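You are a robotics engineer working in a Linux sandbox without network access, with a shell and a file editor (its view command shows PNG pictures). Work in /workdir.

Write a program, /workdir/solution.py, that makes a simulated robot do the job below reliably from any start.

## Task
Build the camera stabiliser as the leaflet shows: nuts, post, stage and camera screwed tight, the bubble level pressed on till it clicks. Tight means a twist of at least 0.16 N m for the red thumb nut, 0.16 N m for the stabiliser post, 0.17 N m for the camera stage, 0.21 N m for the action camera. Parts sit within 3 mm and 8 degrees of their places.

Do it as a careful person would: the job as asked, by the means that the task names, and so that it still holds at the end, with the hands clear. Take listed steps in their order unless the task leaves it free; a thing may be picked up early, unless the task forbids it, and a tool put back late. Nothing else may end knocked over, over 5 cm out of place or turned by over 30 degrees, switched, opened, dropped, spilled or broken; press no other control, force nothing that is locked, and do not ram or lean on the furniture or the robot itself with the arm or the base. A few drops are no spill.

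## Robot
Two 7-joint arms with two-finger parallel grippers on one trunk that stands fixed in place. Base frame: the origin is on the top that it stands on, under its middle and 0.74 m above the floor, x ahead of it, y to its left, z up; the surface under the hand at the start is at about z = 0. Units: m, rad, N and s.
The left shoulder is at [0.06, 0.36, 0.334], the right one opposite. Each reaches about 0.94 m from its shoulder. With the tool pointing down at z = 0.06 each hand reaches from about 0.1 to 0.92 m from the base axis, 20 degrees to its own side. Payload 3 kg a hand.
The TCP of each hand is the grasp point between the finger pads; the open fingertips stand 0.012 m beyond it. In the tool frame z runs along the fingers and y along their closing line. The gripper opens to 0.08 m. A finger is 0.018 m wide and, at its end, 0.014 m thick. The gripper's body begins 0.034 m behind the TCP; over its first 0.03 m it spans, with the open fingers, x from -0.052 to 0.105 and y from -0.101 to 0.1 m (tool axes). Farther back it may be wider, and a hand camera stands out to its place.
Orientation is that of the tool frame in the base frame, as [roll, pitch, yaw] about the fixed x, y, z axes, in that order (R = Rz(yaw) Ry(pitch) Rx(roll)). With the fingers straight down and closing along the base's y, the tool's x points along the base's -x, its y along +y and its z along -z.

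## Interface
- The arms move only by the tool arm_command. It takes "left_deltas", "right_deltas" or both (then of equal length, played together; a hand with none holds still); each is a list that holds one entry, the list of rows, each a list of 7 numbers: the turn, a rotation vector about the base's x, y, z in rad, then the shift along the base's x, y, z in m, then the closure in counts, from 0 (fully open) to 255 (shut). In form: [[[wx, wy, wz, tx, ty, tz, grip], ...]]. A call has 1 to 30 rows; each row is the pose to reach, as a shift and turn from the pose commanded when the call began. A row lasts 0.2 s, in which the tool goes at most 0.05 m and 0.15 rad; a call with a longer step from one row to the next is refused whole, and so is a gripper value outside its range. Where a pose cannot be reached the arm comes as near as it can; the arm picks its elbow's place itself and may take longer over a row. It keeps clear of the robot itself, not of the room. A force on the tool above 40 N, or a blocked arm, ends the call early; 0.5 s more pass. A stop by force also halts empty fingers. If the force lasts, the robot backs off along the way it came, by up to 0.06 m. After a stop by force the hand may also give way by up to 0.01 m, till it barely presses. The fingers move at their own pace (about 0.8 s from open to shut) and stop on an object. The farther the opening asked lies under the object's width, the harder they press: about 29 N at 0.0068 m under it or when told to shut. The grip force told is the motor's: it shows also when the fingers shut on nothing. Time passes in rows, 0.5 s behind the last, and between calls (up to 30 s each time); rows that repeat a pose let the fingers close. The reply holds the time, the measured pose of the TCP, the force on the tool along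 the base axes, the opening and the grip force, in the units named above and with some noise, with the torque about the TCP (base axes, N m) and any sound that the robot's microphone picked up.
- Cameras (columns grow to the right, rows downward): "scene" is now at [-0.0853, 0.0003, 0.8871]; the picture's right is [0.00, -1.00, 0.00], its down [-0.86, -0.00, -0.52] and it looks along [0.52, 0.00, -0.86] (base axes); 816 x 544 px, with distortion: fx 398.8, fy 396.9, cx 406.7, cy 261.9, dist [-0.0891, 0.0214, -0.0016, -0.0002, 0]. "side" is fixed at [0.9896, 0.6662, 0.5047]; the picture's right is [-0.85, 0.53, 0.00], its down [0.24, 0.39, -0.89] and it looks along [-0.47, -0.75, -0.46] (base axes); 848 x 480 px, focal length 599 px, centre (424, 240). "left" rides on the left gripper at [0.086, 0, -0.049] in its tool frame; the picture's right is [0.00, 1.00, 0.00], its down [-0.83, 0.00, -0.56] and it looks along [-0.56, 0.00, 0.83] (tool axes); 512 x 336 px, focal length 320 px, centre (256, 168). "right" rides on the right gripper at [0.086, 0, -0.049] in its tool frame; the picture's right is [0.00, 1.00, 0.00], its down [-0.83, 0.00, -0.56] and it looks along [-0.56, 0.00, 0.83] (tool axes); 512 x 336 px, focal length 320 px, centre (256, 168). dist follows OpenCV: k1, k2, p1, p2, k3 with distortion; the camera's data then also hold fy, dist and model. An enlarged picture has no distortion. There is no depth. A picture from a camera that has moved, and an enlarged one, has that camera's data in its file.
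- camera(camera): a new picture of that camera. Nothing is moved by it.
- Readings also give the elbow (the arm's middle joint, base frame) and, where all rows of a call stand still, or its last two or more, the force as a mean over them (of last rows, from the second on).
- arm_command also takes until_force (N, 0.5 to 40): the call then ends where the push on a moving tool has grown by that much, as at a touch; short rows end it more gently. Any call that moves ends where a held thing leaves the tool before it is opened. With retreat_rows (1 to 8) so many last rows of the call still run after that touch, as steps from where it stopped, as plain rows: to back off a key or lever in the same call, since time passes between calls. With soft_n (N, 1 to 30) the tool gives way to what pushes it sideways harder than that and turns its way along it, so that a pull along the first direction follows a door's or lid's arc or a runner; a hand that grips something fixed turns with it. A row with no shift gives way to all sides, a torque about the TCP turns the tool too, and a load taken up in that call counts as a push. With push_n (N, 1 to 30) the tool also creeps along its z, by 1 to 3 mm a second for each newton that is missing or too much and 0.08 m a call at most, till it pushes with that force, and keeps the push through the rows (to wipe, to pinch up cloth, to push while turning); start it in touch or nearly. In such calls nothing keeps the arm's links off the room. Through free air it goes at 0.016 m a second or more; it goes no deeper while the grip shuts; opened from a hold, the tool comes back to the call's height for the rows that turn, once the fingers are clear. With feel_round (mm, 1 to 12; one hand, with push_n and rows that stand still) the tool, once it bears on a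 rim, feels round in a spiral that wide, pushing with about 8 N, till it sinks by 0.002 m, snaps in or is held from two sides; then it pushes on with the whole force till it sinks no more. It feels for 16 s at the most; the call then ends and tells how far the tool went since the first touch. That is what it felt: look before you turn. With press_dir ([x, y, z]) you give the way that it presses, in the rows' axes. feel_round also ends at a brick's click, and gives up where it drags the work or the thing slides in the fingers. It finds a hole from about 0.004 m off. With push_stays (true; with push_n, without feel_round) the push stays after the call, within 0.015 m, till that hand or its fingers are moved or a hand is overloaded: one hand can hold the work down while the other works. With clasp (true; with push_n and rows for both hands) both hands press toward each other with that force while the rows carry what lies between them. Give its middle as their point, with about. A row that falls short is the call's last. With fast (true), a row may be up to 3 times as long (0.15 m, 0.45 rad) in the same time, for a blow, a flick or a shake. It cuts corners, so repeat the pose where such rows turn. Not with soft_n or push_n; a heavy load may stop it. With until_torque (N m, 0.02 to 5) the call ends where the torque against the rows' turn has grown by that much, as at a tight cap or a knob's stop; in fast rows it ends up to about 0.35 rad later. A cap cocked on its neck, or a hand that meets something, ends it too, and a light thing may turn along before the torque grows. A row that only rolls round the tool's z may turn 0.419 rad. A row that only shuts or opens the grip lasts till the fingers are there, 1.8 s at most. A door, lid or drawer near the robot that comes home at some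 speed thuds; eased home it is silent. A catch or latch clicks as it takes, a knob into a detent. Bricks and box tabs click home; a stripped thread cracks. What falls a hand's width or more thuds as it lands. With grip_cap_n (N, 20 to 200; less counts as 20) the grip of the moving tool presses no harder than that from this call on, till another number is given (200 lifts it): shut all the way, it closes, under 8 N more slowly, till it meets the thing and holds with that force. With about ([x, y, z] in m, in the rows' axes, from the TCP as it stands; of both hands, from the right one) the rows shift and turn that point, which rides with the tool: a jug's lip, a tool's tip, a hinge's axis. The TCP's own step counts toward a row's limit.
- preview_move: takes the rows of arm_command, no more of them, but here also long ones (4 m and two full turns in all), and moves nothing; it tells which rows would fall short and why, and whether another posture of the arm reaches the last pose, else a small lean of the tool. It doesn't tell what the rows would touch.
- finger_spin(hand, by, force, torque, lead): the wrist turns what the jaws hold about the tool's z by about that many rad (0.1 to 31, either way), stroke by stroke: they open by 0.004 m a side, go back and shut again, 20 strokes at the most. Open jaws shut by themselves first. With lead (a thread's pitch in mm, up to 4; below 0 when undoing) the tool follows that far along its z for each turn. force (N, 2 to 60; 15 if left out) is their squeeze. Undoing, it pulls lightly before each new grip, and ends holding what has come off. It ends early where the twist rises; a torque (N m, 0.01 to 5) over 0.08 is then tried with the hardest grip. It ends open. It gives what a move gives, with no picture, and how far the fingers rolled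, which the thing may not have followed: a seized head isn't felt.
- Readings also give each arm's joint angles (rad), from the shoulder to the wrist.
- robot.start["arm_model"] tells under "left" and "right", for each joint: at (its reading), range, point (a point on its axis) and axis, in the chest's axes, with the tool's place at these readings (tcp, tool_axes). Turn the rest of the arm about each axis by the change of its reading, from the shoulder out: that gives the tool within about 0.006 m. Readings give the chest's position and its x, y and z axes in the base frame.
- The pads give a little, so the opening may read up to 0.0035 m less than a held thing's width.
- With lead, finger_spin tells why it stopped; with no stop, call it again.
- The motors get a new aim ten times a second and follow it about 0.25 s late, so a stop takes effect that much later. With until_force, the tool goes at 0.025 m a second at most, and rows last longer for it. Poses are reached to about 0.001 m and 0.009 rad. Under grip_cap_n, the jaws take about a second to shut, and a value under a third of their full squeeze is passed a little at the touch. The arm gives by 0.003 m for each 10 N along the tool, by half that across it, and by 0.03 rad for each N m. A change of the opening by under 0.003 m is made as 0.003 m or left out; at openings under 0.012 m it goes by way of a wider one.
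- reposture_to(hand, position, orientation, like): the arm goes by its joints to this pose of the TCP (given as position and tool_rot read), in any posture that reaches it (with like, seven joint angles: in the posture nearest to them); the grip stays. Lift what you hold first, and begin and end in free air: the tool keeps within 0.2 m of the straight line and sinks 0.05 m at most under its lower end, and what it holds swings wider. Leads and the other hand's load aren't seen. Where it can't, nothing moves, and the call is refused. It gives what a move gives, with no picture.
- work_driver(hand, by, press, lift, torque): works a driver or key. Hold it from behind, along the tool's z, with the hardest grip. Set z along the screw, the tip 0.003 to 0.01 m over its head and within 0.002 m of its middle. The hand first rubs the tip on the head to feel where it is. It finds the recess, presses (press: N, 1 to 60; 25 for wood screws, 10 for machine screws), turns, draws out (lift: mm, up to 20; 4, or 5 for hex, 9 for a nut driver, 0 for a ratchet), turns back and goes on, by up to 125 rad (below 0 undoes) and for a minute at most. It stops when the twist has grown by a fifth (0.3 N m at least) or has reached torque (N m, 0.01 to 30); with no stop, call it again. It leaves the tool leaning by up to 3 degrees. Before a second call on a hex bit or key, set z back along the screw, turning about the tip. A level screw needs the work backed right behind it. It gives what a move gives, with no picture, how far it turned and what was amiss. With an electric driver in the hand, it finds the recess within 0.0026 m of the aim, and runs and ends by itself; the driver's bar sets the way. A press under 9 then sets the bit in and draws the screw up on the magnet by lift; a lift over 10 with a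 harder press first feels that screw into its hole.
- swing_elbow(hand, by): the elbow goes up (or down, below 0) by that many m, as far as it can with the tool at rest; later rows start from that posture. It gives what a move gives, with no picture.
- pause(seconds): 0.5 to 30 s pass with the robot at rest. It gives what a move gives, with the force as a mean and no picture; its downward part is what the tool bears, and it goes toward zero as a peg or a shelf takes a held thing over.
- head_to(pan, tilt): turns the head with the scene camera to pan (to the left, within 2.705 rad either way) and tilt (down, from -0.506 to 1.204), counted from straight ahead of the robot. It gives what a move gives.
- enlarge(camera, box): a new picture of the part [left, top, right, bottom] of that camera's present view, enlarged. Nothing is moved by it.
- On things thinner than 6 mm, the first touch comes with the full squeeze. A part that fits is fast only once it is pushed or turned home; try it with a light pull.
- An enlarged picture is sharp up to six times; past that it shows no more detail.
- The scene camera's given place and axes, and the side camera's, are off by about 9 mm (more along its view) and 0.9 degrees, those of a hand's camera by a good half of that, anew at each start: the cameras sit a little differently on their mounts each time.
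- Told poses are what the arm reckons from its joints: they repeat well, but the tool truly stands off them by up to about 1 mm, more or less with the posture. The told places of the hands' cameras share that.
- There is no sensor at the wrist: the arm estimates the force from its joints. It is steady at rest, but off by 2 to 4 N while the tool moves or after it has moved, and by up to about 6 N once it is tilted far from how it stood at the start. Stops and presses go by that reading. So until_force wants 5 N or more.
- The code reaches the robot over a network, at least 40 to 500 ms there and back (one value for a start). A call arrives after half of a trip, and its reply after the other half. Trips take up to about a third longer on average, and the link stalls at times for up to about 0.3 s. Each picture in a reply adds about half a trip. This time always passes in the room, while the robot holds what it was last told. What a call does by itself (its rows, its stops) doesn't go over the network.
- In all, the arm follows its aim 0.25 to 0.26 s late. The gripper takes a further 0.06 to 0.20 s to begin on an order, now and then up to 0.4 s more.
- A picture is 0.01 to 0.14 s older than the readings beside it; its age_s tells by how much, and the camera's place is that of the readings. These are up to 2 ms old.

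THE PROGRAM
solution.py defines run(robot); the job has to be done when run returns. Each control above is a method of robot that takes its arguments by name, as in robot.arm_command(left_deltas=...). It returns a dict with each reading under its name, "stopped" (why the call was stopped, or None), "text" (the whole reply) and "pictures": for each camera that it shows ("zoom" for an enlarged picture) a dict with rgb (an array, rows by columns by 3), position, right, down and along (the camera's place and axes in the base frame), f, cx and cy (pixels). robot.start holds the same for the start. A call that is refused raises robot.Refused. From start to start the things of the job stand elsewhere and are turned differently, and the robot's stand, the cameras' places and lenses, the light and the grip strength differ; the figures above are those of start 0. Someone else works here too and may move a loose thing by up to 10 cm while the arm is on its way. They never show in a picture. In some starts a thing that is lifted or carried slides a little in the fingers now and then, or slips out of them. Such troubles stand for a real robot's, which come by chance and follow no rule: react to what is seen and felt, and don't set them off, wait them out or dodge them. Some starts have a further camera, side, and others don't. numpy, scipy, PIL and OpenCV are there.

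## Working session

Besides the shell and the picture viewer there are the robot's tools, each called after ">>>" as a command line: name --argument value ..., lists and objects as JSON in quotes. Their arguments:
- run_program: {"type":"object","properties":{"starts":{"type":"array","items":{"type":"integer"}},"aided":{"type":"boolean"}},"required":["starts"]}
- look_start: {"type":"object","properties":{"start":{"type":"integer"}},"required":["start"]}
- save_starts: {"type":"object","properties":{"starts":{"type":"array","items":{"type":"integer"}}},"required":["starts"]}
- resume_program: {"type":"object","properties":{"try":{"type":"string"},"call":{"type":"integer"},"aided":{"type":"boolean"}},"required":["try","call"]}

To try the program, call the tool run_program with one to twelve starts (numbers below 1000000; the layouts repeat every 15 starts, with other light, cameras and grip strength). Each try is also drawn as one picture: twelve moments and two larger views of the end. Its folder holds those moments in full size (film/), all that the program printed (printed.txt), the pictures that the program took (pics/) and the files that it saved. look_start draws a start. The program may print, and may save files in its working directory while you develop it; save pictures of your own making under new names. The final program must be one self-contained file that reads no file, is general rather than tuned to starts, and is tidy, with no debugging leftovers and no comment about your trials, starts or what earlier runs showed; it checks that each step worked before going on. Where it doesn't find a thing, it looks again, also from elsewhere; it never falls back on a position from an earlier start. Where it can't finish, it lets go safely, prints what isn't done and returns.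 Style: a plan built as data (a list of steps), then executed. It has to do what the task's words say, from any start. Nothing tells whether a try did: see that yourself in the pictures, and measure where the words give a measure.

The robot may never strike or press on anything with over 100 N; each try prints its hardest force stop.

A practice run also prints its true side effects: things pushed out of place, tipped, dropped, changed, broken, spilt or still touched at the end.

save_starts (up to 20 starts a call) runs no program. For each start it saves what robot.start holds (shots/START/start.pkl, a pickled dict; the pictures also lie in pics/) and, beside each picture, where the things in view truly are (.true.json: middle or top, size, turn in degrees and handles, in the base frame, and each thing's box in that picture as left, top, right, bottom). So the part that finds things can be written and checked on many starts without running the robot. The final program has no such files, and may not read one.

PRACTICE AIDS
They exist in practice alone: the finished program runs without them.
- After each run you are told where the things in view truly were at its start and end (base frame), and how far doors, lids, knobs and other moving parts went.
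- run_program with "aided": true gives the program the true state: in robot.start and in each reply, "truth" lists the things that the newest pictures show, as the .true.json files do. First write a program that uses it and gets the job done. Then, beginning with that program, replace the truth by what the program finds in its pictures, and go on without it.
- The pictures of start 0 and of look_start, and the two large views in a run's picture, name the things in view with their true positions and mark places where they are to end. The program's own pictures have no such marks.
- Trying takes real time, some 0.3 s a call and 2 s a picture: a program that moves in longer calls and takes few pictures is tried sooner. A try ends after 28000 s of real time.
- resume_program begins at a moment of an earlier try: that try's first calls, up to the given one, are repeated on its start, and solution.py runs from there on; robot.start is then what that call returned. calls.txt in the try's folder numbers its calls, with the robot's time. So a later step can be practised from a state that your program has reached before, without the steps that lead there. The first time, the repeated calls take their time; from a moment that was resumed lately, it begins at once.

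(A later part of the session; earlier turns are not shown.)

>>> run_program --starts '[120,121,122,123,124,125,126,127,128,132,133,134]' --aided true

```text
start 120: the program ran to its end; ended at 1472 s after 785 calls; force stops 0; side effects: none; picture: runs/032_start120/film.png
truly, at the start (base frame, m): large counterweight middle [0.311, -0.319, 0.005], turned -131.0 degrees; large counterweight middle [0.411, -0.161, 0.017], turned -104.0 degrees; small counterweight middle [0.495, -0.149, 0.017], turned 82.0 degrees; large counterweight middle [0.621, -0.231, 0.017], turned -150.0 degrees; large counterweight middle [0.571, -0.392, 0.005], turned 117.0 degrees; small counterweight middle [0.426, -0.358, 0.013], turned 2.0 degrees; bearing ring middle [0.671, -0.051, 0.012], turned -159.0 degrees; gimbal handle middle [0.395, 0.27, 0.052], turned -147.0 degrees; top collar middle [0.641, 0.302, 0.018], turned -47.0 degrees; red thumb nut middle [0.374, -0.051, 0.019], turned -92.0 degrees; red thumb nut middle [0.331, -0.241, 0.013], turned 81.0 degrees; stabiliser post middle [0.41, 0.2, 0.095], turned 90.0 degrees; camera stage middle [0.484, 0.296, 0.026], turned 102.0 degrees; action camera middle [0.551, 0.274, 0.032], turned 89.0 degrees; bubble level middle [0.655, 0.109, 0.019], turned -105.0 degrees; tour t-shirt middle [0.286, -0.486, 0.035], its own corners (two of the hem, then the upper outer ends) [[0.262, -0.426, 0.001], [0.309, -0.477, 0.001], [0.275, -0.592, 0.001], [0.247, -0.511, 0.001]], the middle of its top edge [0.264, -0.502, 0.077], 17% lying open
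truly, at the end (base frame, m): large counterweight middle [0.507, 0.072, 0.039], turned -53.0 degrees; large counterweight middle [0.507, 0.072, 0.029], turned 173.0 degrees; small counterweight middle [0.506, 0.072, 0.048], turned 134.0 degrees; large counterweight middle [0.485, -0.07, 0.029], turned -69.0 degrees; large counterweight middle [0.486, -0.07, 0.039], turned -162.0 degrees; small counterweight middle [0.485, -0.07, 0.048], turned -1.0 degrees; bearing ring middle [0.496, 0.002, 0.144], turned -148.0 degrees; gimbal handle middle [0.521, -0.003, 0.126], turned 82.0 degrees; top collar middle [0.496, 0.001, 0.173], turned -49.0 degrees; red thumb nut middle [0.507, 0.072, 0.06], turned 155.0 degrees; red thumb nut middle [0.485, -0.07, 0.06], turned 171.0 degrees; stabiliser post middle [0.496, 0.001, 0.107], turned 84.0 degrees; camera stage middle [0.496, 0.001, 0.193], turned 160.0 degrees; action camera middle [0.499, 0.001, 0.227], turned 84.0 degrees; bubble level middle [0.496, 0.001, 0.253], turned -82.0 degrees; tour t-shirt middle [0.286, -0.486, 0.035], its own corners (two of the hem, then the upper outer ends) [[0.262, -0.426, 0.001], [0.309, -0.477, 0.001], [0.275, -0.592, 0.001], [0.247, -0.511, 0.001]], the middle of its top edge [0.265, -0.502, 0.077], 17% lying open
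put on a large counterweight: the large counterweight has moved
left 0 t 1472.0 wall 3243

start 121: the program ran to its end; ended at 1362 s after 765 calls; force stops 0; side effects: none; picture: runs/032_start121/film.png
truly, at the start (base frame, m): large counterweight middle [0.63, -0.295, 0.017], turned 69.0 degrees; large counterweight middle [0.332, -0.467, 0.011], turned 168.0 degrees; small counterweight middle [0.376, -0.366, 0.017], turned -1.0 degrees; large counterweight middle [0.582, -0.505, 0.005], turned 66.0 degrees; large counterweight middle [0.585, -0.395, 0.017], turned 144.0 degrees; small counterweight middle [0.298, -0.373, 0.005], turned 19.0 degrees; bearing ring middle [0.648, 0.237, 0.016], turned 28.0 degrees; gimbal handle middle [0.48, 0.174, 0.026], turned -58.0 degrees; top collar middle [0.618, 0.138, 0.018], turned -149.0 degrees; red thumb nut middle [0.613, -0.186, 0.019], turned -155.0 degrees; red thumb nut middle [0.486, -0.459, 0.012], turned -59.0 degrees; stabiliser post middle [0.41, 0.1, 0.095], turned 90.0 degrees; camera stage middle [0.498, 0.107, 0.026], turned 151.0 degrees; action camera middle [0.347, 0.131, 0.032], turned -121.0 degrees; bubble level middle [0.607, -0.068, 0.019], turned -95.0 degrees; stabiliser foot middle [0.495, -0.1, 0.039], turned 90.0 degrees
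truly, at the end (base frame, m): large counterweight middle [0.498, -0.029, 0.029], turned 156.0 degrees; large counterweight middle [0.49, -0.172, 0.039], turned 106.0 degrees; small counterweight middle [0.498, -0.028, 0.048], turned 26.0 degrees; large counterweight middle [0.498, -0.028, 0.039], turned 124.0 degrees; large counterweight middle [0.49, -0.172, 0.029], turned -131.0 degrees; small counterweight middle [0.491, -0.172, 0.048], turned 91.0 degrees; bearing ring middle [0.494, -0.1, 0.143], turned -56.0 degrees; gimbal handle middle [0.519, -0.101, 0.127], turned 87.0 degrees; top collar middle [0.495, -0.1, 0.173], turned -92.0 degrees; red thumb nut middle [0.498, -0.028, 0.06], turned -5.0 degrees; red thumb nut middle [0.491, -0.172, 0.06], turned 60.0 degrees; stabiliser post middle [0.494, -0.1, 0.107], turned -152.0 degrees; camera stage middle [0.494, -0.1, 0.193], turned -91.0 degrees; action camera middle [0.498, -0.1, 0.227], turned 89.0 degrees; bubble level middle [0.494, -0.1, 0.253], turned -58.0 degrees; tour t-shirt middle [0.286, -0.586, 0.035], its own corners (two of the hem, then the upper outer ends) [[0.262, -0.526, 0.001], [0.309, -0.577, 0.001], [0.275, -0.692, 0.001], [0.247, -0.611, 0.001]], the middle of its top edge [0.264, -0.602, 0.077], 17% lying open
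left 0 t 1362.3 wall 3055

start 122: the program ran to its end; ended at 1252 s after 679 calls; force stops 0; side effects: none; picture: runs/032_start122/film.png
truly, at the start (base frame, m): large counterweight middle [0.59, -0.055, 0.017], turned -90.0 degrees; large counterweight middle [0.472, -0.225, 0.017], turned 42.0 degrees; small counterweight middle [0.304, -0.273, 0.005], turned 148.0 degrees; large counterweight middle [0.402, -0.356, 0.015], turned -125.0 degrees; large counterweight middle [0.567, -0.416, 0.005], turned -33.0 degrees; small counterweight middle [0.611, -0.164, 0.017], turned -88.0 degrees; bearing ring middle [0.521, 0.341, 0.016], turned -9.0 degrees; gimbal handle middle [0.293, 0.26, 0.014], turned 146.0 degrees; top collar middle [0.62, 0.031, 0.018], turned 68.0 degrees; red thumb nut middle [0.632, -0.372, 0.007], turned -25.0 degrees; red thumb nut middle [0.452, -0.132, 0.019], turned -91.0 degrees; stabiliser post middle [0.41, 0.2, 0.095], turned 90.0 degrees; camera stage middle [0.382, 0.078, 0.026], turned 119.0 degrees; action camera middle [0.56, 0.176, 0.032], turned -178.0 degrees; bubble level middle [0.402, 0.012, 0.019], turned 0.0 degrees; stabiliser foot middle [0.495, 0.0, 0.039], turned 90.0 degrees
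truly, at the end (base frame, m): large counterweight middle [0.498, 0.072, 0.029], turned -139.0 degrees; large counterweight middle [0.49, -0.072, 0.029], turned 100.0 degrees; small counterweight middle [0.491, -0.072, 0.048], turned 56.0 degrees; large counterweight middle [0.498, 0.072, 0.039], turned -41.0 degrees; large counterweight middle [0.491, -0.072, 0.039], turned 52.0 degrees; small counterweight middle [0.498, 0.072, 0.048], turned -17.0 degrees; bearing ring middle [0.494, 0.0, 0.143], turned -94.0 degrees; gimbal handle middle [0.52, -0.001, 0.127], turned 87.0 degrees; top collar middle [0.495, 0.0, 0.173], turned 83.0 degrees; red thumb nut middle [0.491, -0.072, 0.06], turned 118.0 degrees; red thumb nut middle [0.498, 0.072, 0.06], turned -115.0 degrees; stabiliser post middle [0.494, 0.0, 0.107], turned -147.0 degrees; camera stage middle [0.494, 0.0, 0.193], turned -138.0 degrees; action camera middle [0.498, 0.0, 0.227], turned 89.0 degrees; bubble level middle [0.494, 0.0, 0.253], turned -32.0 degrees; tour t-shirt middle [0.287, -0.486, 0.035], its own corners (two of the hem, then the upper outer ends) [[0.262, -0.426, 0.001], [0.309, -0.477, 0.001], [0.276, -0.592, 0.001], [0.247, -0.51, 0.001]], the middle of its top edge [0.265, -0.502, 0.077], 17% lying open
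left 0 t 1251.9 wall 2796

start 123: the program ran to its end; ended at 1336 s after 731 calls; force stops 0; side effects: none; picture: runs/032_start123/film.png
truly, at the start (base frame, m): large counterweight middle [0.641, -0.276, 0.017], turned 5.0 degrees; large counterweight middle [0.315, -0.053, 0.005], turned 48.0 degrees; small counterweight middle [0.526, -0.389, 0.005], turned -36.0 degrees; large counterweight middle [0.42, -0.099, 0.017], turned -99.0 degrees; large counterweight middle [0.45, -0.397, 0.005], turned -14.0 degrees; small counterweight middle [0.36, -0.126, 0.017], turned -91.0 degrees; bearing ring middle [0.64, 0.161, 0.016], turned 86.0 degrees; gimbal handle middle [0.285, 0.246, 0.014], turned -170.0 degrees; top collar middle [0.435, 0.311, 0.018], turned 153.0 degrees; red thumb nut middle [0.351, -0.32, 0.019], turned -131.0 degrees; red thumb nut middle [0.635, -0.13, 0.019], turned -20.0 degrees; stabiliser post middle [0.41, 0.2, 0.095], turned 90.0 degrees; camera stage middle [0.39, 0.111, 0.026], turned 117.0 degrees; action camera middle [0.511, 0.246, 0.032], turned 102.0 degrees; bubble level middle [0.57, 0.021, 0.019], turned -153.0 degrees; stabiliser foot middle [0.495, 0.0, 0.039], turned 90.0 degrees
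truly, at the end (base frame, m): large counterweight middle [0.497, 0.07, 0.039], turned -84.0 degrees; large counterweight middle [0.492, -0.074, 0.029], turned -44.0 degrees; small counterweight middle [0.492, -0.074, 0.048], turned 38.0 degrees; large counterweight middle [0.498, 0.07, 0.029], turned -147.0 degrees; large counterweight middle [0.492, -0.074, 0.039], turned 60.0 degrees; small counterweight middle [0.497, 0.07, 0.048], turned 163.0 degrees; bearing ring middle [0.495, -0.002, 0.144], turned 4.0 degrees; gimbal handle middle [0.52, -0.003, 0.126], turned 88.0 degrees; top collar middle [0.495, -0.002, 0.173], turned 74.0 degrees; red thumb nut middle [0.492, -0.074, 0.06], turned -155.0 degrees; red thumb nut middle [0.497, 0.07, 0.06], turned -80.0 degrees; stabiliser post middle [0.495, -0.002, 0.107], turned -114.0 degrees; camera stage middle [0.495, -0.002, 0.193], turned -127.0 degrees; action camera middle [0.498, -0.002, 0.227], turned 90.0 degrees; bubble level middle [0.495, -0.002, 0.253], turned 176.0 degrees; tour t-shirt middle [0.286, -0.486, 0.035], its own corners (two of the hem, then the upper outer ends) [[0.262, -0.426, 0.001], [0.309, -0.477, 0.001], [0.276, -0.592, 0.001], [0.247, -0.51, 0.001]], the middle of its top edge [0.265, -0.502, 0.077], 17% lying open
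left 0 t 1336.0 wall 2896

start 124: the program ran to its end; ended at 1630 s after 922 calls; force stops 1, the hardest at 51 N; side effects: none; picture: runs/032_start124/film.png
truly, at the start (base frame, m): large counterweight middle [0.464, -0.23, 0.017], turned -125.0 degrees; large counterweight middle [0.291, -0.277, 0.005], turned -38.0 degrees; small counterweight middle [0.575, -0.354, 0.014], turned -171.0 degrees; large counterweight middle [0.338, -0.108, 0.014], turned 137.0 degrees; large counterweight middle [0.645, -0.184, 0.017], turned 28.0 degrees; small counterweight middle [0.47, -0.314, 0.017], turned 48.0 degrees; bearing ring middle [0.378, 0.324, 0.016], turned -86.0 degrees; gimbal handle middle [0.307, 0.241, 0.015], turned 24.0 degrees; top collar middle [0.335, 0.046, 0.012], turned 131.0 degrees; red thumb nut middle [0.336, -0.356, 0.01], turned -21.0 degrees; red thumb nut middle [0.645, -0.364, 0.007], turned 118.0 degrees; stabiliser post middle [0.41, 0.2, 0.095], turned 90.0 degrees; camera stage middle [0.409, 0.098, 0.026], turned -137.0 degrees; action camera middle [0.532, 0.162, 0.032], turned 36.0 degrees; bubble level middle [0.636, 0.015, 0.019], turned 111.0 degrees; stabiliser foot middle [0.495, 0.0, 0.039], turned 90.0 degrees
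truly, at the end (base frame, m): large counterweight middle [0.486, -0.072, 0.029], turned 136.0 degrees; large counterweight middle [0.486, -0.072, 0.039], turned 52.0 degrees; small counterweight middle [0.485, -0.072, 0.048], turned -96.0 degrees; large counterweight middle [0.494, 0.072, 0.029], turned -28.0 degrees; large counterweight middle [0.494, 0.072, 0.039], turned 112.0 degrees; small counterweight middle [0.494, 0.072, 0.048], turned 140.0 degrees; bearing ring middle [0.49, 0.0, 0.144], turned 145.0 degrees; gimbal handle middle [0.515, -0.001, 0.126], turned 87.0 degrees; top collar middle [0.491, 0.0, 0.173], turned 157.0 degrees; red thumb nut middle [0.494, 0.072, 0.06], turned -10.0 degrees; red thumb nut middle [0.486, -0.072, 0.06], turned -134.0 degrees; stabiliser post middle [0.49, 0.0, 0.107], turned 113.0 degrees; camera stage middle [0.49, 0.0, 0.193], turned -42.0 degrees; action camera middle [0.494, 0.0, 0.227], turned 89.0 degrees; bubble level middle [0.49, 0.0, 0.253], turned 78.0 degrees; tour t-shirt middle [0.286, -0.486, 0.035], its own corners (two of the hem, then the upper outer ends) [[0.262, -0.426, 0.001], [0.309, -0.477, 0.001], [0.276, -0.592, 0.001], [0.247, -0.51, 0.001]], the middle of its top edge [0.265, -0.502, 0.077], 17% lying open
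put on a large counterweight: the large counterweight slipped out of the fingers
put on a large counterweight: the large counterweight slipped out of the fingers
put on the bearing ring: the bearing ring slipped out of the fingers
left 0 t 1629.5 wall 3588

start 125: the program ran to its end; ended at 1584 s after 808 calls; force stops 0; side effects: none; picture: runs/032_start125/film.png
truly, at the start (base frame, m): large counterweight middle [0.574, -0.135, 0.017], turned 63.0 degrees; large counterweight middle [0.378, -0.227, 0.017], turned -5.0 degrees; small counterweight middle [0.419, -0.105, 0.017], turned 56.0 degrees; large counterweight middle [0.624, -0.225, 0.017], turned -132.0 degrees; large counterweight middle [0.349, -0.072, 0.017], turned 141.0 degrees; small counterweight middle [0.391, -0.167, 0.017], turned 96.0 degrees; bearing ring middle [0.545, 0.301, 0.016], turned -135.0 degrees; gimbal handle middle [0.296, 0.151, 0.014], turned 161.0 degrees; top collar middle [0.576, 0.033, 0.018], turned 37.0 degrees; red thumb nut middle [0.567, -0.3, 0.019], turned 173.0 degrees; red thumb nut middle [0.519, -0.37, 0.007], turned -117.0 degrees; stabiliser post middle [0.41, 0.2, 0.095], turned 90.0 degrees; camera stage middle [0.466, 0.201, 0.026], turned 66.0 degrees; action camera middle [0.336, 0.288, 0.029], turned 6.0 degrees; bubble level middle [0.625, 0.365, 0.011], turned -6.0 degrees; stabiliser foot middle [0.495, 0.0, 0.039], turned 90.0 degrees
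truly, at the end (base frame, m): large counterweight middle [0.504, 0.072, 0.029], turned -28.0 degrees; large counterweight middle [0.504, 0.072, 0.039], turned -68.0 degrees; small counterweight middle [0.504, 0.072, 0.048], turned 10.0 degrees; large counterweight middle [0.492, -0.072, 0.039], turned -42.0 degrees; large counterweight middle [0.492, -0.071, 0.029], turned 63.0 degrees; small counterweight middle [0.492, -0.072, 0.048], turned 2.0 degrees; bearing ring middle [0.498, 0.0, 0.143], turned 153.0 degrees; gimbal handle middle [0.523, -0.002, 0.127], turned 85.0 degrees; top collar middle [0.498, 0.0, 0.173], turned 87.0 degrees; red thumb nut middle [0.504, 0.072, 0.06], turned -47.0 degrees; red thumb nut middle [0.492, -0.071, 0.06], turned 2.0 degrees; stabiliser post middle [0.498, 0.001, 0.107], turned -110.0 degrees; camera stage middle [0.498, 0.001, 0.193], turned 115.0 degrees; action camera middle [0.501, 0.0, 0.227], turned 83.0 degrees; bubble level middle [0.498, 0.001, 0.253], turned -9.0 degrees; tour t-shirt middle [0.286, -0.486, 0.035], its own corners (two of the hem, then the upper outer ends) [[0.262, -0.426, 0.001], [0.309, -0.477, 0.001], [0.275, -0.592, 0.001], [0.247, -0.511, 0.001]], the middle of its top edge [0.264, -0.502, 0.077], 17% lying open
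put on a large counterweight: the large counterweight is not between the fingers
left 0 t 1583.6 wall 3353

start 126: the program ran to its end; ended at 1311 s after 735 calls; force stops 0; side effects: none; picture: runs/032_start126/film.png
truly, at the start (base frame, m): large counterweight middle [0.637, -0.244, 0.017], turned 132.0 degrees; large counterweight middle [0.456, -0.245, 0.017], turned 112.0 degrees; small counterweight middle [0.62, -0.162, 0.017], turned -105.0 degrees; large counterweight middle [0.39, -0.517, 0.005], turned -178.0 degrees; large counterweight middle [0.361, -0.23, 0.017], turned -129.0 degrees; small counterweight middle [0.598, -0.5, 0.005], turned -10.0 degrees; bearing ring middle [0.352, -0.064, 0.016], turned 173.0 degrees; gimbal handle middle [0.549, 0.085, 0.026], turned -3.0 degrees; top collar middle [0.628, -0.063, 0.018], turned -65.0 degrees; red thumb nut middle [0.555, -0.194, 0.019], turned 68.0 degrees; red thumb nut middle [0.463, -0.325, 0.019], turned -152.0 degrees; stabiliser post middle [0.41, 0.1, 0.095], turned 90.0 degrees; camera stage middle [0.483, 0.057, 0.026], turned 125.0 degrees; action camera middle [0.325, 0.174, 0.025], turned 0.0 degrees; bubble level middle [0.654, -0.012, 0.019], turned 23.0 degrees; stabiliser foot middle [0.495, -0.1, 0.039], turned 90.0 degrees
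truly, at the end (base frame, m): large counterweight middle [0.51, -0.028, 0.039], turned -146.0 degrees; large counterweight middle [0.51, -0.028, 0.029], turned 75.0 degrees; small counterweight middle [0.51, -0.028, 0.048], turned -126.0 degrees; large counterweight middle [0.49, -0.17, 0.039], turned -111.0 degrees; large counterweight middle [0.49, -0.17, 0.029], turned 101.0 degrees; small counterweight middle [0.49, -0.171, 0.048], turned 57.0 degrees; bearing ring middle [0.5, -0.099, 0.144], turned -102.0 degrees; gimbal handle middle [0.525, -0.103, 0.126], turned 82.0 degrees; top collar middle [0.5, -0.099, 0.173], turned -14.0 degrees; red thumb nut middle [0.51, -0.028, 0.06], turned 120.0 degrees; red thumb nut middle [0.49, -0.17, 0.06], turned 151.0 degrees; stabiliser post middle [0.5, -0.099, 0.107], turned -160.0 degrees; camera stage middle [0.5, -0.099, 0.193], turned -123.0 degrees; action camera middle [0.504, -0.1, 0.227], turned 84.0 degrees; bubble level middle [0.5, -0.099, 0.253], turned 43.0 degrees; tour t-shirt middle [0.286, -0.586, 0.033], its own corners (two of the hem, then the upper outer ends) [[0.262, -0.526, 0.001], [0.309, -0.577, 0.001], [0.276, -0.692, 0.002], [0.247, -0.61, 0.001]], the middle of its top edge [0.263, -0.601, 0.076], 17% lying open
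left 0 t 1311.2 wall 3270

start 127: the program ran to its end; ended at 1534 s after 817 calls; force stops 1, the hardest at 44 N; side effects: none; picture: runs/032_start127/film.png
truly, at the start (base frame, m): large counterweight middle [0.569, -0.291, 0.005], turned 128.0 degrees; large counterweight middle [0.423, -0.179, 0.017], turned -175.0 degrees; small counterweight middle [0.612, 0.078, 0.017], turned -75.0 degrees; large counterweight middle [0.576, -0.143, 0.017], turned -29.0 degrees; large counterweight middle [0.347, -0.264, 0.012], turned 1.0 degrees; small counterweight middle [0.33, 0.033, 0.011], turned 152.0 degrees; bearing ring middle [0.619, 0.194, 0.016], turned 107.0 degrees; gimbal handle middle [0.292, 0.288, 0.014], turned -157.0 degrees; top collar middle [0.658, 0.399, 0.018], turned -30.0 degrees; red thumb nut middle [0.423, -0.04, 0.019], turned -132.0 degrees; red thumb nut middle [0.461, -0.263, 0.013], turned -178.0 degrees; stabiliser post middle [0.41, 0.3, 0.095], turned 90.0 degrees; camera stage middle [0.459, 0.377, 0.026], turned -66.0 degrees; action camera middle [0.559, 0.285, 0.032], turned 139.0 degrees; bubble level middle [0.637, 0.446, 0.019], turned -179.0 degrees; stabiliser foot middle [0.495, 0.1, 0.039], turned 90.0 degrees
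truly, at the end (base frame, m): large counterweight middle [0.496, 0.027, 0.039], turned -158.0 degrees; large counterweight middle [0.496, 0.027, 0.029], turned 108.0 degrees; small counterweight middle [0.498, 0.171, 0.048], turned -151.0 degrees; large counterweight middle [0.498, 0.171, 0.029], turned -104.0 degrees; large counterweight middle [0.498, 0.171, 0.039], turned 124.0 degrees; small counterweight middle [0.496, 0.027, 0.048], turned 158.0 degrees; bearing ring middle [0.497, 0.099, 0.143], turned 41.0 degrees; gimbal handle middle [0.523, 0.099, 0.127], turned 89.0 degrees; top collar middle [0.497, 0.099, 0.173], turned -81.0 degrees; red thumb nut middle [0.498, 0.171, 0.06], turned -154.0 degrees; red thumb nut middle [0.496, 0.027, 0.06], turned 166.0 degrees; stabiliser post middle [0.497, 0.099, 0.107], turned -131.0 degrees; camera stage middle [0.497, 0.099, 0.193], turned 95.0 degrees; action camera middle [0.501, 0.099, 0.227], turned 91.0 degrees; bubble level middle [0.497, 0.099, 0.253], turned 161.0 degrees; orange patch lead middle [0.34, 0.65, 0.003]
screw on a thumb nut: the red thumb nut slipped out of the fingers
screw on the stage: the camera stage slipped out of the fingers
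screw on the stage: the camera stage slipped out of the fingers
screw on the stage: the camera stage slipped out of the fingers
screw on the camera: the action camera slipped out of the fingers
left 0 t 1534.4 wall 3257

start 128: the program ran to its end; ended at 1418 s after 802 calls; force stops 0; side effects: none; picture: runs/032_start128/film.png
truly, at the start (base frame, m): large counterweight middle [0.369, -0.409, 0.017], turned 173.0 degrees; large counterweight middle [0.325, -0.301, 0.011], turned 178.0 degrees; small counterweight middle [0.553, -0.433, 0.017], turned 110.0 degrees; large counterweight middle [0.471, -0.42, 0.017], turned 93.0 degrees; large counterweight middle [0.564, -0.29, 0.017], turned -155.0 degrees; small counterweight middle [0.6, -0.149, 0.017], turned 160.0 degrees; bearing ring middle [0.617, -0.079, 0.016], turned 113.0 degrees; gimbal handle middle [0.56, 0.074, 0.026], turned 146.0 degrees; top collar middle [0.663, 0.145, 0.018], turned 164.0 degrees; red thumb nut middle [0.498, -0.494, 0.007], turned -161.0 degrees; red thumb nut middle [0.368, -0.227, 0.019], turned -48.0 degrees; stabiliser post middle [0.41, 0.1, 0.095], turned 90.0 degrees; camera stage middle [0.478, 0.082, 0.026], turned -179.0 degrees; action camera middle [0.364, 0.015, 0.032], turned -44.0 degrees; bubble level middle [0.686, 0.04, 0.011], turned 113.0 degrees; stabiliser foot middle [0.495, -0.1, 0.039], turned 90.0 degrees
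truly, at the end (base frame, m): large counterweight middle [0.475, -0.17, 0.039], turned 75.0 degrees; large counterweight middle [0.475, -0.17, 0.029], turned 77.0 degrees; small counterweight middle [0.476, -0.169, 0.048], turned 164.0 degrees; large counterweight middle [0.51, -0.029, 0.039], turned -173.0 degrees; large counterweight middle [0.51, -0.03, 0.029], turned -96.0 degrees; small counterweight middle [0.509, -0.029, 0.048], turned 72.0 degrees; bearing ring middle [0.492, -0.1, 0.144], turned 25.0 degrees; gimbal handle middle [0.517, -0.105, 0.126], turned 76.0 degrees; top collar middle [0.493, -0.1, 0.173], turned 51.0 degrees; red thumb nut middle [0.476, -0.17, 0.06], turned -86.0 degrees; red thumb nut middle [0.51, -0.03, 0.06], turned -47.0 degrees; stabiliser post middle [0.493, -0.1, 0.107], turned 64.0 degrees; camera stage middle [0.493, -0.1, 0.193], turned -58.0 degrees; action camera middle [0.496, -0.1, 0.227], turned 79.0 degrees; bubble level middle [0.493, -0.1, 0.253], turned 133.0 degrees; tour t-shirt middle [0.286, -0.586, 0.035], its own corners (two of the hem, then the upper outer ends) [[0.262, -0.526, 0.001], [0.309, -0.577, 0.001], [0.276, -0.692, 0.001], [0.247, -0.61, 0.001]], the middle of its top edge [0.265, -0.602, 0.077], 17% lying open
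put on a large counterweight: the large counterweight slipped out of the fingers
left 0 t 1417.8 wall 3075

start 132: the program ran to its end; ended at 1411 s after 787 calls; force stops 0; side effects: none; picture: runs/032_start132/film.png
truly, at the start (base frame, m): large counterweight middle [0.371, -0.273, 0.017], turned -156.0 degrees; large counterweight middle [0.637, -0.135, 0.017], turned 74.0 degrees; small counterweight middle [0.421, -0.099, 0.017], turned 6.0 degrees; large counterweight middle [0.385, -0.199, 0.017], turned -1.0 degrees; large counterweight middle [0.374, -0.393, 0.005], turned 114.0 degrees; small counterweight middle [0.313, -0.109, 0.005], turned -159.0 degrees; bearing ring middle [0.658, 0.023, 0.016], turned 134.0 degrees; gimbal handle middle [0.307, 0.121, 0.015], turned 25.0 degrees; top collar middle [0.419, 0.052, 0.018], turned -67.0 degrees; red thumb nut middle [0.455, -0.199, 0.019], turned 15.0 degrees; red thumb nut middle [0.326, -0.185, 0.007], turned -65.0 degrees; stabiliser post middle [0.41, 0.2, 0.095], turned 90.0 degrees; camera stage middle [0.371, 0.254, 0.026], turned 9.0 degrees; action camera middle [0.603, 0.151, 0.032], turned -25.0 degrees; bubble level middle [0.585, 0.046, 0.019], turned 42.0 degrees; tour t-shirt middle [0.286, -0.486, 0.035], its own corners (two of the hem, then the upper outer ends) [[0.262, -0.426, 0.001], [0.309, -0.477, 0.001], [0.275, -0.592, 0.001], [0.247, -0.511, 0.001]], the middle of its top edge [0.264, -0.502, 0.077], 17% lying open
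truly, at the end (base frame, m): large counterweight middle [0.5, 0.073, 0.039], turned 106.0 degrees; large counterweight middle [0.499, 0.073, 0.029], turned -15.0 degrees; small counterweight middle [0.493, -0.07, 0.048], turned -61.0 degrees; large counterweight middle [0.492, -0.071, 0.029], turned -24.0 degrees; large counterweight middle [0.492, -0.07, 0.039], turned -170.0 degrees; small counterweight middle [0.5, 0.073, 0.048], turned 150.0 degrees; bearing ring middle [0.496, 0.001, 0.143], turned -143.0 degrees; gimbal handle middle [0.521, 0.001, 0.127], turned 88.0 degrees; top collar middle [0.497, 0.001, 0.174], turned -71.0 degrees; red thumb nut middle [0.499, 0.073, 0.06], turned -36.0 degrees; red thumb nut middle [0.493, -0.071, 0.06], turned 12.0 degrees; stabiliser post middle [0.496, 0.001, 0.107], turned 30.0 degrees; camera stage middle [0.496, 0.001, 0.193], turned -97.0 degrees; action camera middle [0.5, 0.001, 0.227], turned 90.0 degrees; bubble level middle [0.496, 0.001, 0.253], turned -129.0 degrees; tour t-shirt middle [0.286, -0.486, 0.035], its own corners (two of the hem, then the upper outer ends) [[0.262, -0.426, 0.001], [0.309, -0.477, 0.001], [0.275, -0.592, 0.001], [0.247, -0.511, 0.001]], the middle of its top edge [0.264, -0.502, 0.077], 17% lying open
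put on a large counterweight: the large counterweight slipped out of the fingers
put on the handle: the gimbal handle slipped out of the fingers
left 0 t 1411.0 wall 3015

start 133: the program ran to its end; ended at 1535 s after 771 calls; force stops 0; side effects: none; picture: runs/032_start133/film.png
truly, at the start (base frame, m): large counterweight middle [0.405, -0.395, 0.017], turned 90.0 degrees; large counterweight middle [0.614, -0.152, 0.017], turned 114.0 degrees; small counterweight middle [0.647, -0.509, 0.005], turned 15.0 degrees; large counterweight middle [0.569, -0.243, 0.017], turned 122.0 degrees; large counterweight middle [0.474, -0.391, 0.017], turned -29.0 degrees; small counterweight middle [0.424, -0.151, 0.017], turned -94.0 degrees; bearing ring middle [0.663, -0.231, 0.016], turned -115.0 degrees; gimbal handle middle [0.351, 0.217, 0.02], turned 170.0 degrees; top collar middle [0.674, 0.092, 0.012], turned -53.0 degrees; red thumb nut middle [0.387, -0.477, 0.007], turned 82.0 degrees; red thumb nut middle [0.475, -0.227, 0.019], turned -3.0 degrees; stabiliser post middle [0.41, 0.1, 0.095], turned 90.0 degrees; camera stage middle [0.358, 0.014, 0.026], turned 17.0 degrees; action camera middle [0.54, 0.153, 0.032], turned -48.0 degrees; bubble level middle [0.412, -0.064, 0.019], turned -164.0 degrees; tour t-shirt middle [0.286, -0.586, 0.035], its own corners (two of the hem, then the upper outer ends) [[0.262, -0.526, 0.001], [0.309, -0.577, 0.001], [0.276, -0.692, 0.001], [0.247, -0.61, 0.001]], the middle of its top edge [0.265, -0.602, 0.077], 17% lying open
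truly, at the end (base frame, m): large counterweight middle [0.487, -0.171, 0.039], turned 100.0 degrees; large counterweight middle [0.499, -0.028, 0.029], turned 19.0 degrees; small counterweight middle [0.487, -0.171, 0.048], turned 104.0 degrees; large counterweight middle [0.488, -0.171, 0.029], turned 167.0 degrees; large counterweight middle [0.499, -0.027, 0.039], turned -76.0 degrees; small counterweight middle [0.498, -0.028, 0.048], turned -113.0 degrees; bearing ring middle [0.494, -0.099, 0.144], turned 157.0 degrees; gimbal handle middle [0.518, -0.102, 0.126], turned 83.0 degrees; top collar middle [0.494, -0.099, 0.173], turned -136.0 degrees; red thumb nut middle [0.488, -0.171, 0.06], turned -148.0 degrees; red thumb nut middle [0.499, -0.027, 0.06], turned 133.0 degrees; stabiliser post middle [0.493, -0.099, 0.107], turned -151.0 degrees; camera stage middle [0.493, -0.099, 0.193], turned 159.0 degrees; action camera middle [0.497, -0.099, 0.227], turned 88.0 degrees; bubble level middle [0.493, -0.099, 0.253], turned 162.0 degrees; tour t-shirt middle [0.286, -0.586, 0.035], its own corners (two of the hem, then the upper outer ends) [[0.262, -0.526, 0.001], [0.309, -0.577, 0.001], [0.276, -0.692, 0.001], [0.247, -0.61, 0.001]], the middle of its top edge [0.265, -0.602, 0.077], 17% lying open
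put on a large counterweight: the large counterweight has moved
put on the handle: the gimbal handle slipped out of the fingers
left 0 t 1534.8 wall 3381

start 134: the program ran to its end; ended at 1510 s after 733 calls; force stops 0; side effects: none; picture: runs/032_start134/film.png
truly, at the start (base frame, m): large counterweight middle [0.278, -0.369, 0.005], turned -67.0 degrees; large counterweight middle [0.416, -0.383, 0.017], turned -41.0 degrees; small counterweight middle [0.625, -0.323, 0.017], turned 87.0 degrees; large counterweight middle [0.374, -0.205, 0.017], turned -16.0 degrees; large counterweight middle [0.563, -0.314, 0.017], turned -178.0 degrees; small counterweight middle [0.643, -0.143, 0.017], turned 179.0 degrees; bearing ring middle [0.674, 0.064, 0.011], turned 155.0 degrees; gimbal handle middle [0.408, 0.047, 0.026], turned 29.0 degrees; top collar middle [0.456, 0.22, 0.018], turned -134.0 degrees; red thumb nut middle [0.564, -0.427, 0.019], turned -50.0 degrees; red thumb nut middle [0.569, -0.169, 0.019], turned 161.0 degrees; stabiliser post middle [0.41, 0.1, 0.095], turned 90.0 degrees; camera stage middle [0.509, 0.139, 0.026], turned 134.0 degrees; action camera middle [0.61, 0.086, 0.032], turned 111.0 degrees; bubble level middle [0.556, -0.118, 0.019], turned 142.0 degrees; stabiliser foot middle [0.495, -0.1, 0.039], turned 90.0 degrees
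truly, at the end (base frame, m): large counterweight middle [0.488, -0.17, 0.039], turned -164.0 degrees; large counterweight middle [0.508, -0.027, 0.039], turned -101.0 degrees; small counterweight middle [0.488, -0.17, 0.048], turned 68.0 degrees; large counterweight middle [0.508, -0.028, 0.029], turned 20.0 degrees; large counterweight middle [0.487, -0.169, 0.029], turned 83.0 degrees; small counterweight middle [0.508, -0.027, 0.048], turned 102.0 degrees; bearing ring middle [0.497, -0.098, 0.143], turned 163.0 degrees; gimbal handle middle [0.523, -0.103, 0.127], turned 79.0 degrees; top collar middle [0.498, -0.098, 0.173], turned -109.0 degrees; red thumb nut middle [0.488, -0.17, 0.06], turned 42.0 degrees; red thumb nut middle [0.508, -0.027, 0.06], turned 69.0 degrees; stabiliser post middle [0.498, -0.098, 0.107], turned 75.0 degrees; camera stage middle [0.498, -0.099, 0.193], turned -134.0 degrees; action camera middle [0.501, -0.099, 0.227], turned 84.0 degrees; bubble level middle [0.498, -0.099, 0.253], turned -148.0 degrees; tour t-shirt middle [0.286, -0.586, 0.035], its own corners (two of the hem, then the upper outer ends) [[0.262, -0.526, 0.001], [0.309, -0.577, 0.001], [0.275, -0.692, 0.001], [0.247, -0.611, 0.001]], the middle of its top edge [0.264, -0.602, 0.077], 17% lying open
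left 0 t 1510.3 wall 3293
```

```bash
cd /workdir; for r in 032_start124 032_start127; do echo == $r; grep -n -i "above 40\|overload\|force on the tool above\|too much\|exceed" runs/$r/log.txt | cut -c1-330 | head; grep -n "FAILED" runs/$r/log.txt | cut -c1-120; done; diff -r src tmp/src_032 && echo same
```

```text
== 032_start124
241:  130  234.5    FAILED the large counterweight slipped out of the fingers
242:  130  234.5   FAILED the large counterweight slipped out of the fingers
1007:  648 1125.9   FAILED the bearing ring slipped out of the fingers
== 032_start127
413:  259  459.1    FAILED the red thumb nut slipped out of the fingers
414:  259  459.1   FAILED the red thumb nut slipped out of the fingers
851:  549  981.2   FAILED the camera stage slipped out of the fingers
987:  617 1145.5   FAILED the camera stage slipped out of the fingers
1104:  684 1279.2    FAILED the action camera slipped out of the fingers
1105:  684 1279.2   FAILED the action camera slipped out of the fingers
same
```

```bash
cd /workdir; for r in 032_start124 032_start127; do echo == $r; grep -E "^ *[0-9]+ +[0-9.]+ +\. " runs/$r/log.txt | sed -E 's/.* el [0-9.]+ q (\[[^]]*\])?//' | sed -E 's/[0-9.]+/N/g' | sort | uniq -c | sort -rn | cut -c1-260 | head -20; done
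```

```text
== 032_start124
    390  stops so far: N, the hardest at N N
    359  
      5  stops so far: N, the hardest at N N | stopped in row N: T; 
      5  stopped in row N: F was asked; the commanded pose now lies on the row's line, as far along as the tool got
      3  stops so far: N, the hardest at N N | stopped in row N: F was asked; the commanded pose now lies on the row's line, as far along as the tool got
      2  stopped in row N: the held thing left the tool; 
      1  the left tool went since the first touch: [N, -N, -N] | stops so far: N, the hardest at N N | stopped in row N: it sank and bears again, or is held from two sides; 
      1  stops so far: N, the hardest at N N | stopped in row N: the held thing left the tool; 
      1  stops so far: N, the hardest at N N | stopped in row N: the force on the tool passed its limit at N N (the readings are from after the stop); 
      1  stopped in row N: T; 
      1  heard: snap | stops so far: N, the hardest at N N | stopped in row N: F was asked; the commanded pose now lies on the row's line, as far along as the tool got
== 032_start127
    452  stops so far: N, the hardest at N N
    192  
      5  stops so far: N, the hardest at N N | stopped in row N: F was asked; the commanded pose now lies on the row's line, as far along as the tool got
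      5  stopped in row N: F was asked; the commanded pose now lies on the row's line, as far along as the tool got
      4  stops so far: N, the hardest at N N | stopped in row N: the held thing left the tool; 
      1  stops so far: N, the hardest at N N | stopped in row N: the force on the tool passed its limit at N N (the readings are from after the stop); 
      1  heard: snap | stops so far: N, the hardest at N N
```

```bash
cd /workdir; for r in 032_start124 032_start127; do echo == $r; n=$(grep -n "passed its limit" runs/$r/log.txt | cut -d: -f1); sed -n "$((n-16)),$((n+14))p" runs/$r/log.txt | sed 's/stops so far: [0-9]*, the hardest at [0-9]* N//' | cut -c1-250; done
```

```text
== 032_start124
  451  808.9    grasp [409.7 200.4 158. ] yaw -149.2 tilt 180.0 gap 28 margin 18 cost 0.00 load [  0.4   0.  146.5] yaw -150.2 tilt 179.7
  452  810.1   . l  n3 g255 p [409.5 200.1 179.3] yaw 30.6 tilt 0.3 F [-1.8, 0.0, 0.7] T [-0.03, -0.23, -0.08] gap 14.0 gf 0 el 0.66 q  
  453  811.1   . l  n2 g255 p [409.1 200.1 214.2] yaw 30.6 tilt 0.3 F [-2.3, -0.8, 0.1] T [0.08, -0.25, -0.02] gap 6.4 gf 44 el 0.66 q  
  454  813.7  . l  n10 g255 p [495.9   0.  227.2] yaw 14.2 tilt 0.5 F [-1.4, -0.7, -0.1] T [-0.09, -0.09, 0.24] gap 6.4 gf 44 el 0.63 q [ 0.2  0.2  0.5  2.1 -0.1  0.9  1. ] 
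  455  814.5  . l  n1 g255 p [495.7   0.1 227.6] yaw 30.3 tilt 0.5 F [-2.7, 1.1, -1.2] T [-0.26, -0.3, 0.14] gap 6.4 gf 44 el 0.63 q  
  455  814.5  > thread_on left 
  455  814.5   > line_up left 
  456  814.5    likeness measure_load 0.29 stabiliser post [494.8   1.5  81. ] yaw 0.4 tilt 0.6 s0.51 | err [-2.  -0.4 20.5] true yaw 84.0 tilt 1
  456  814.5    likeness measure_load 0.27 stabiliser post [496.9   2.3  75.8] yaw 0.4 tilt 1.4 s0.51 | err [-1.5 -0.1 15.3] true yaw 84.0 tilt 1
  456  814.5    likeness measure_load 0.31 stabiliser post [496.    1.8  72.4] yaw 0.4 tilt 0.7 s0.51 | err [-1.6 -0.1 11.9] true yaw 84.0 tilt 1
  456  814.5    work 0.38 [494.9   0.3  12. ] yaw 89.7 tilt 0.0
  456  814.5    work 0.38 [494.9   0.3  12. ] yaw 89.7 tilt 0.0
  456  814.5    tip [495.2   0.3  35.5] home [495.7   0.5 170.6] yaw -149.8 tilt 180.0 load [  0.7   0.2 146.6] yaw -150.2 tilt 180.0 foot [494.9   0.3  12. ] yaw 89.7 tilt 0.0
  457  816.9   . l  n5 g255 p [499.   -2.  202.9] yaw 30.1 tilt 0.6 F [-2.4, 2.3, 35.3] T [0.02, -0.04, 0.2] gap 6.6 gf 44 el 0.62 q  
  458  818.2   . l  n4 g255 p [496.1  -0.6 202.8] yaw 30.1 tilt 0.7 F [-0.5, 2.2, 33.8] T [0.0, -0.09, 0.13] gap 6.6 gf 44 el 0.62 q  
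  459  819.6   . l  n4 g255 p [494.6   0.4 202.9] yaw 30.1 tilt 0.8 F [-1.8, 1.7, 33.5] T [0.01, -0.2, 0.07] gap 6.6 gf 44 el 0.62 q  
  460  820.5   . l  n3 g255 _force=8 p [495.5   0.1 204.2] yaw 30.2 tilt 1.1 F [-1.0, -1.4, 1.4] T [0.04, -0.2, 0.03] gap 6.6 gf 44 el 0.62 q   | stopped in row 2: the force on the tool passed its limit at 51 N (the readings are from after the stop);
  460  820.5   > thread_bites left  
  461  822.5    . l  n7 g255 push_n=8 p [497.9   0.6 199.1] yaw -21.3 tilt 0.9 F [-0.9, 0.6, 1.6] T [-0.05, -0.09, 0.2] gap 6.6 gf 44 el 0.62 q  
  462  823.9    . l  n4 g255 p [497.7   0.5 205.9] yaw -21.4 tilt 0.9 F [-1.2, 0.8, -0.5] T [-0.06, -0.17, -0.06] gap 6.6 gf 44 el 0.62 q  
  463  825.0    . l  n3 g255 p [497.5   1.5 201.1] yaw -21.4 tilt 0.9 F [-2.0, -0.1, 0.1] T [-0.01, -0.31, 0.14] gap 6.6 gf 44 el 0.62 q  
  464  827.6    . l  n9 g255 p [497.2   0.1 200.6] yaw 47.2 tilt 0.9 F [-1.1, -1.5, -0.4] T [0.28, 0.13, 0.16] gap 6.6 gf 44 el 0.62 q [ 0.3  0.2  0.4  2.2 -0.1  0.8  1.6] 
  464  827.6    bites False
  465  828.7   . l  n3 g255 p [496.9   0.  228. ] yaw 47.2 tilt 0.9 F [-1.6, 0.8, -0.7] T [-0.09, -0.16, -0.08] gap 6.6 gf 44 el 0.63 q  
  465  828.7   > line_up left 
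  466  828.7    likeness measure_load 0.31 stabiliser post [496.   -1.9  80.6] yaw 17.4 tilt 0.4 s0.51 | err [-2.  -1.3 20.1] true yaw 93.0 tilt 1
  466  828.7    likeness measure_load 0.31 stabiliser post [496.6  -1.1  77.7] yaw 17.4 tilt 0.3 s0.51 | err [-1.7 -1.1 17.2] true yaw 93.0 tilt 1
  466  828.7    likeness measure_load 0.30 stabiliser post [497.2  -0.4  73.5] yaw 17.4 tilt 0.5 s0.51 | err [-1.4 -0.8 13. ] true yaw 93.0 tilt 1
  466  828.7    work 0.39 [495.    0.1  12. ] yaw 89.8 tilt 0.0
  467  829.9    . l  n1 g255 p [495.9   1.5 229.2] yaw 47.2 tilt 0.9 F [-1.1, 1.0, -0.3] T [-0.05, -0.14, 0.01] gap 6.6 gf 44 el 0.63 q  
  468  829.9    likeness measure_load 0.31 stabiliser post [495.2  -0.5  81.5] yaw 17.4 tilt 0.4 s0.51 | err [-2.  -0.9 19.9] true yaw 93.0 tilt 1
== 032_start127
  249  437.0   work 0.42 [496.1 101.4  12. ] yaw 89.5 tilt 0.0
  249  437.0   height 0.1 True red thumb nut [496.6 173.4  53.1] yaw 89.5 tilt 0.0 s0.57 | err [0.6 0.4 0.1] true yaw -154.0 tilt 0 foot stabiliser foot [496.1 101.4  12. ] yaw 89.5 tilt 0.0 s0.00 | err [ 0.1  0.4 -0.1] true yaw 89.0 tilt 0
  249  437.0  === STEP 9 screw on a thumb nut wall 1079
  249  437.0  > fetch red thumb nut 
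  249  437.0   > examine right red thumb nut
  250  440.8    . r  n11 g0 p [ 449.4 -243.3  123.9] yaw -60.0 tilt 0.3 F [2.4, 0.7, 1.6] T [-0.25, 0.33, 0.02] gap 79.6 gf 0 el 0.65 q [ 0.6  0.  -0.3  2.7  0.   0.4  1.3] 
  252  445.3    . r  n13 g0 p [ 438.2 -276.2  132.2] yaw 29.9 tilt 0.4 F [3.6, 0.7, -0.1] T [0.03, 0.43, -0.07] gap 79.6 gf 0 el 0.65 q [ 0.6 -0.1 -0.4  2.8 -0.   0.4 -0.3] 
  253  445.3    red thumb nut [ 462.3 -255.6   13.9] yaw 174.4 tilt 89.9 s0.69 | err [1.6 0.4 0.9] true yaw -178.0 tilt 90
  253  445.3   > restage right red thumb nut
  253  445.3    > grip right red thumb nut  
  254  451.5     . r  n17 g121 p [ 465.6 -302.    57.9] yaw -87.6 tilt 39.6 F [3.9, -0.2, 2.1] T [-0.04, 0.3, 0.45] gap 41.6 gf 0 el 0.60 q [ 0.5  0.4 -0.5  2.5  1.3  0.9  0.4] 
  255  451.5     likeness grip 0.76 red thumb nut [ 462.  -255.4   13.9] yaw 174.4 tilt 89.9 s0.69 | err [1.3 0.6 0.9] true yaw -178.0 tilt 90
  256  452.6     . r  n1 g121 p [ 464.4 -295.2   50.5] yaw -87.5 tilt 39.6 F [1.9, -1.7, 0.0] T [0.14, 0.05, 0.16] gap 41.6 gf 0 el 0.60 q  
  257  456.4     . r  n16 g121 _force=8 p [ 463.5 -266.4   15.8] yaw -87.4 tilt 39.6 F [0.4, -1.3, 1.2] T [-0.02, -0.13, 0.03] gap 41.6 gf 0 el 0.58 q [ 0.5  0.5 -0.4  2.5  1.4  0.9  0.3] 
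  258  457.4     . r  n1 g255 p [ 463.5 -266.5   15.9] yaw -87.4 tilt 39.6 F [0.7, -1.2, 1.2] T [-0.02, -0.12, 0.04] gap 26.9 gf 39 el 0.58 q  
  258  457.4     grasp [ 462.8 -266.5   16.2] yaw 92.5 tilt 140.0 gap 42 margin 18 cost 2.91 load [7.4 0.  8.7] yaw -1.6 tilt 129.7
  259  459.1    . r  n3 g255 p [ 465.7 -266.7   42.8] yaw -87.1 tilt 40.0 F [2.0, -0.1, 24.9] T [0.13, 0.1, 0.09] gap 0.0 gf 29 el 0.59 q   | stopped in row 3: the force on the tool passed its limit at 44 N (the readings are from after the stop); 
  259  459.1    FAILED the red thumb nut slipped out of the fingers
  259  459.1   FAILED the red thumb nut slipped out of the fingers
  259  459.1  > free_hands
  260  460.7   . r  n1 g216 p [ 465.  -266.5   43.6] yaw -87.1 tilt 39.9 F [2.3, -1.7, 2.2] T [0.18, 0.26, -0.05] gap 12.0 gf 0 el 0.60 q  
  261  461.9   . r  n3 g216 p [ 464.4 -301.5   77.6] yaw -87.4 tilt 39.6 F [2.4, -0.3, -0.4] T [0.1, 0.14, 0.15] gap 12.0 gf 0 el 0.62 q  
  261  461.9  > survey
  262  464.3   . r  n8 g216 p [ 465.  -302.2  380.6] yaw -87.4 tilt 39.6 F [3.2, -0.4, -1.4] T [0.03, 0.17, 0.26] gap 12.0 gf 0 el 0.65 q  
  263  466.8   . r repo n1 g0 p [ 359.8 -620.3  360. ] yaw -34.6 tilt 0.2 F [2.0, 1.5, -0.1] T [-0.11, 0.28, -0.01] gap 12.0 gf 0 el 0.65 q  
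  265  466.8   work 0.40 [495.5 100.6  12. ] yaw 89.5 tilt 0.0
  265  466.8   mat [505.3 100.5   0. ] yaw 90.1 tilt 0.0 s0.39
  265  466.8   leaflet [260.6  27.8   0.1] yaw 90.3 tilt 0.0 s0.68
  265  466.8   wooden peg [417.9 375.5  12. ] yaw 1.0 tilt 0.0 s0.65
  265  466.8   stabiliser foot [496.1 101.4  12. ] yaw 89.5 tilt 0.0 s0.00
  265  466.8   large counterweight [496.6 173.4  24. ] yaw 89.5 tilt 0.0 s0.56 | err [-0.4  1.4  0. ] true yaw -103.0 tilt 0
```

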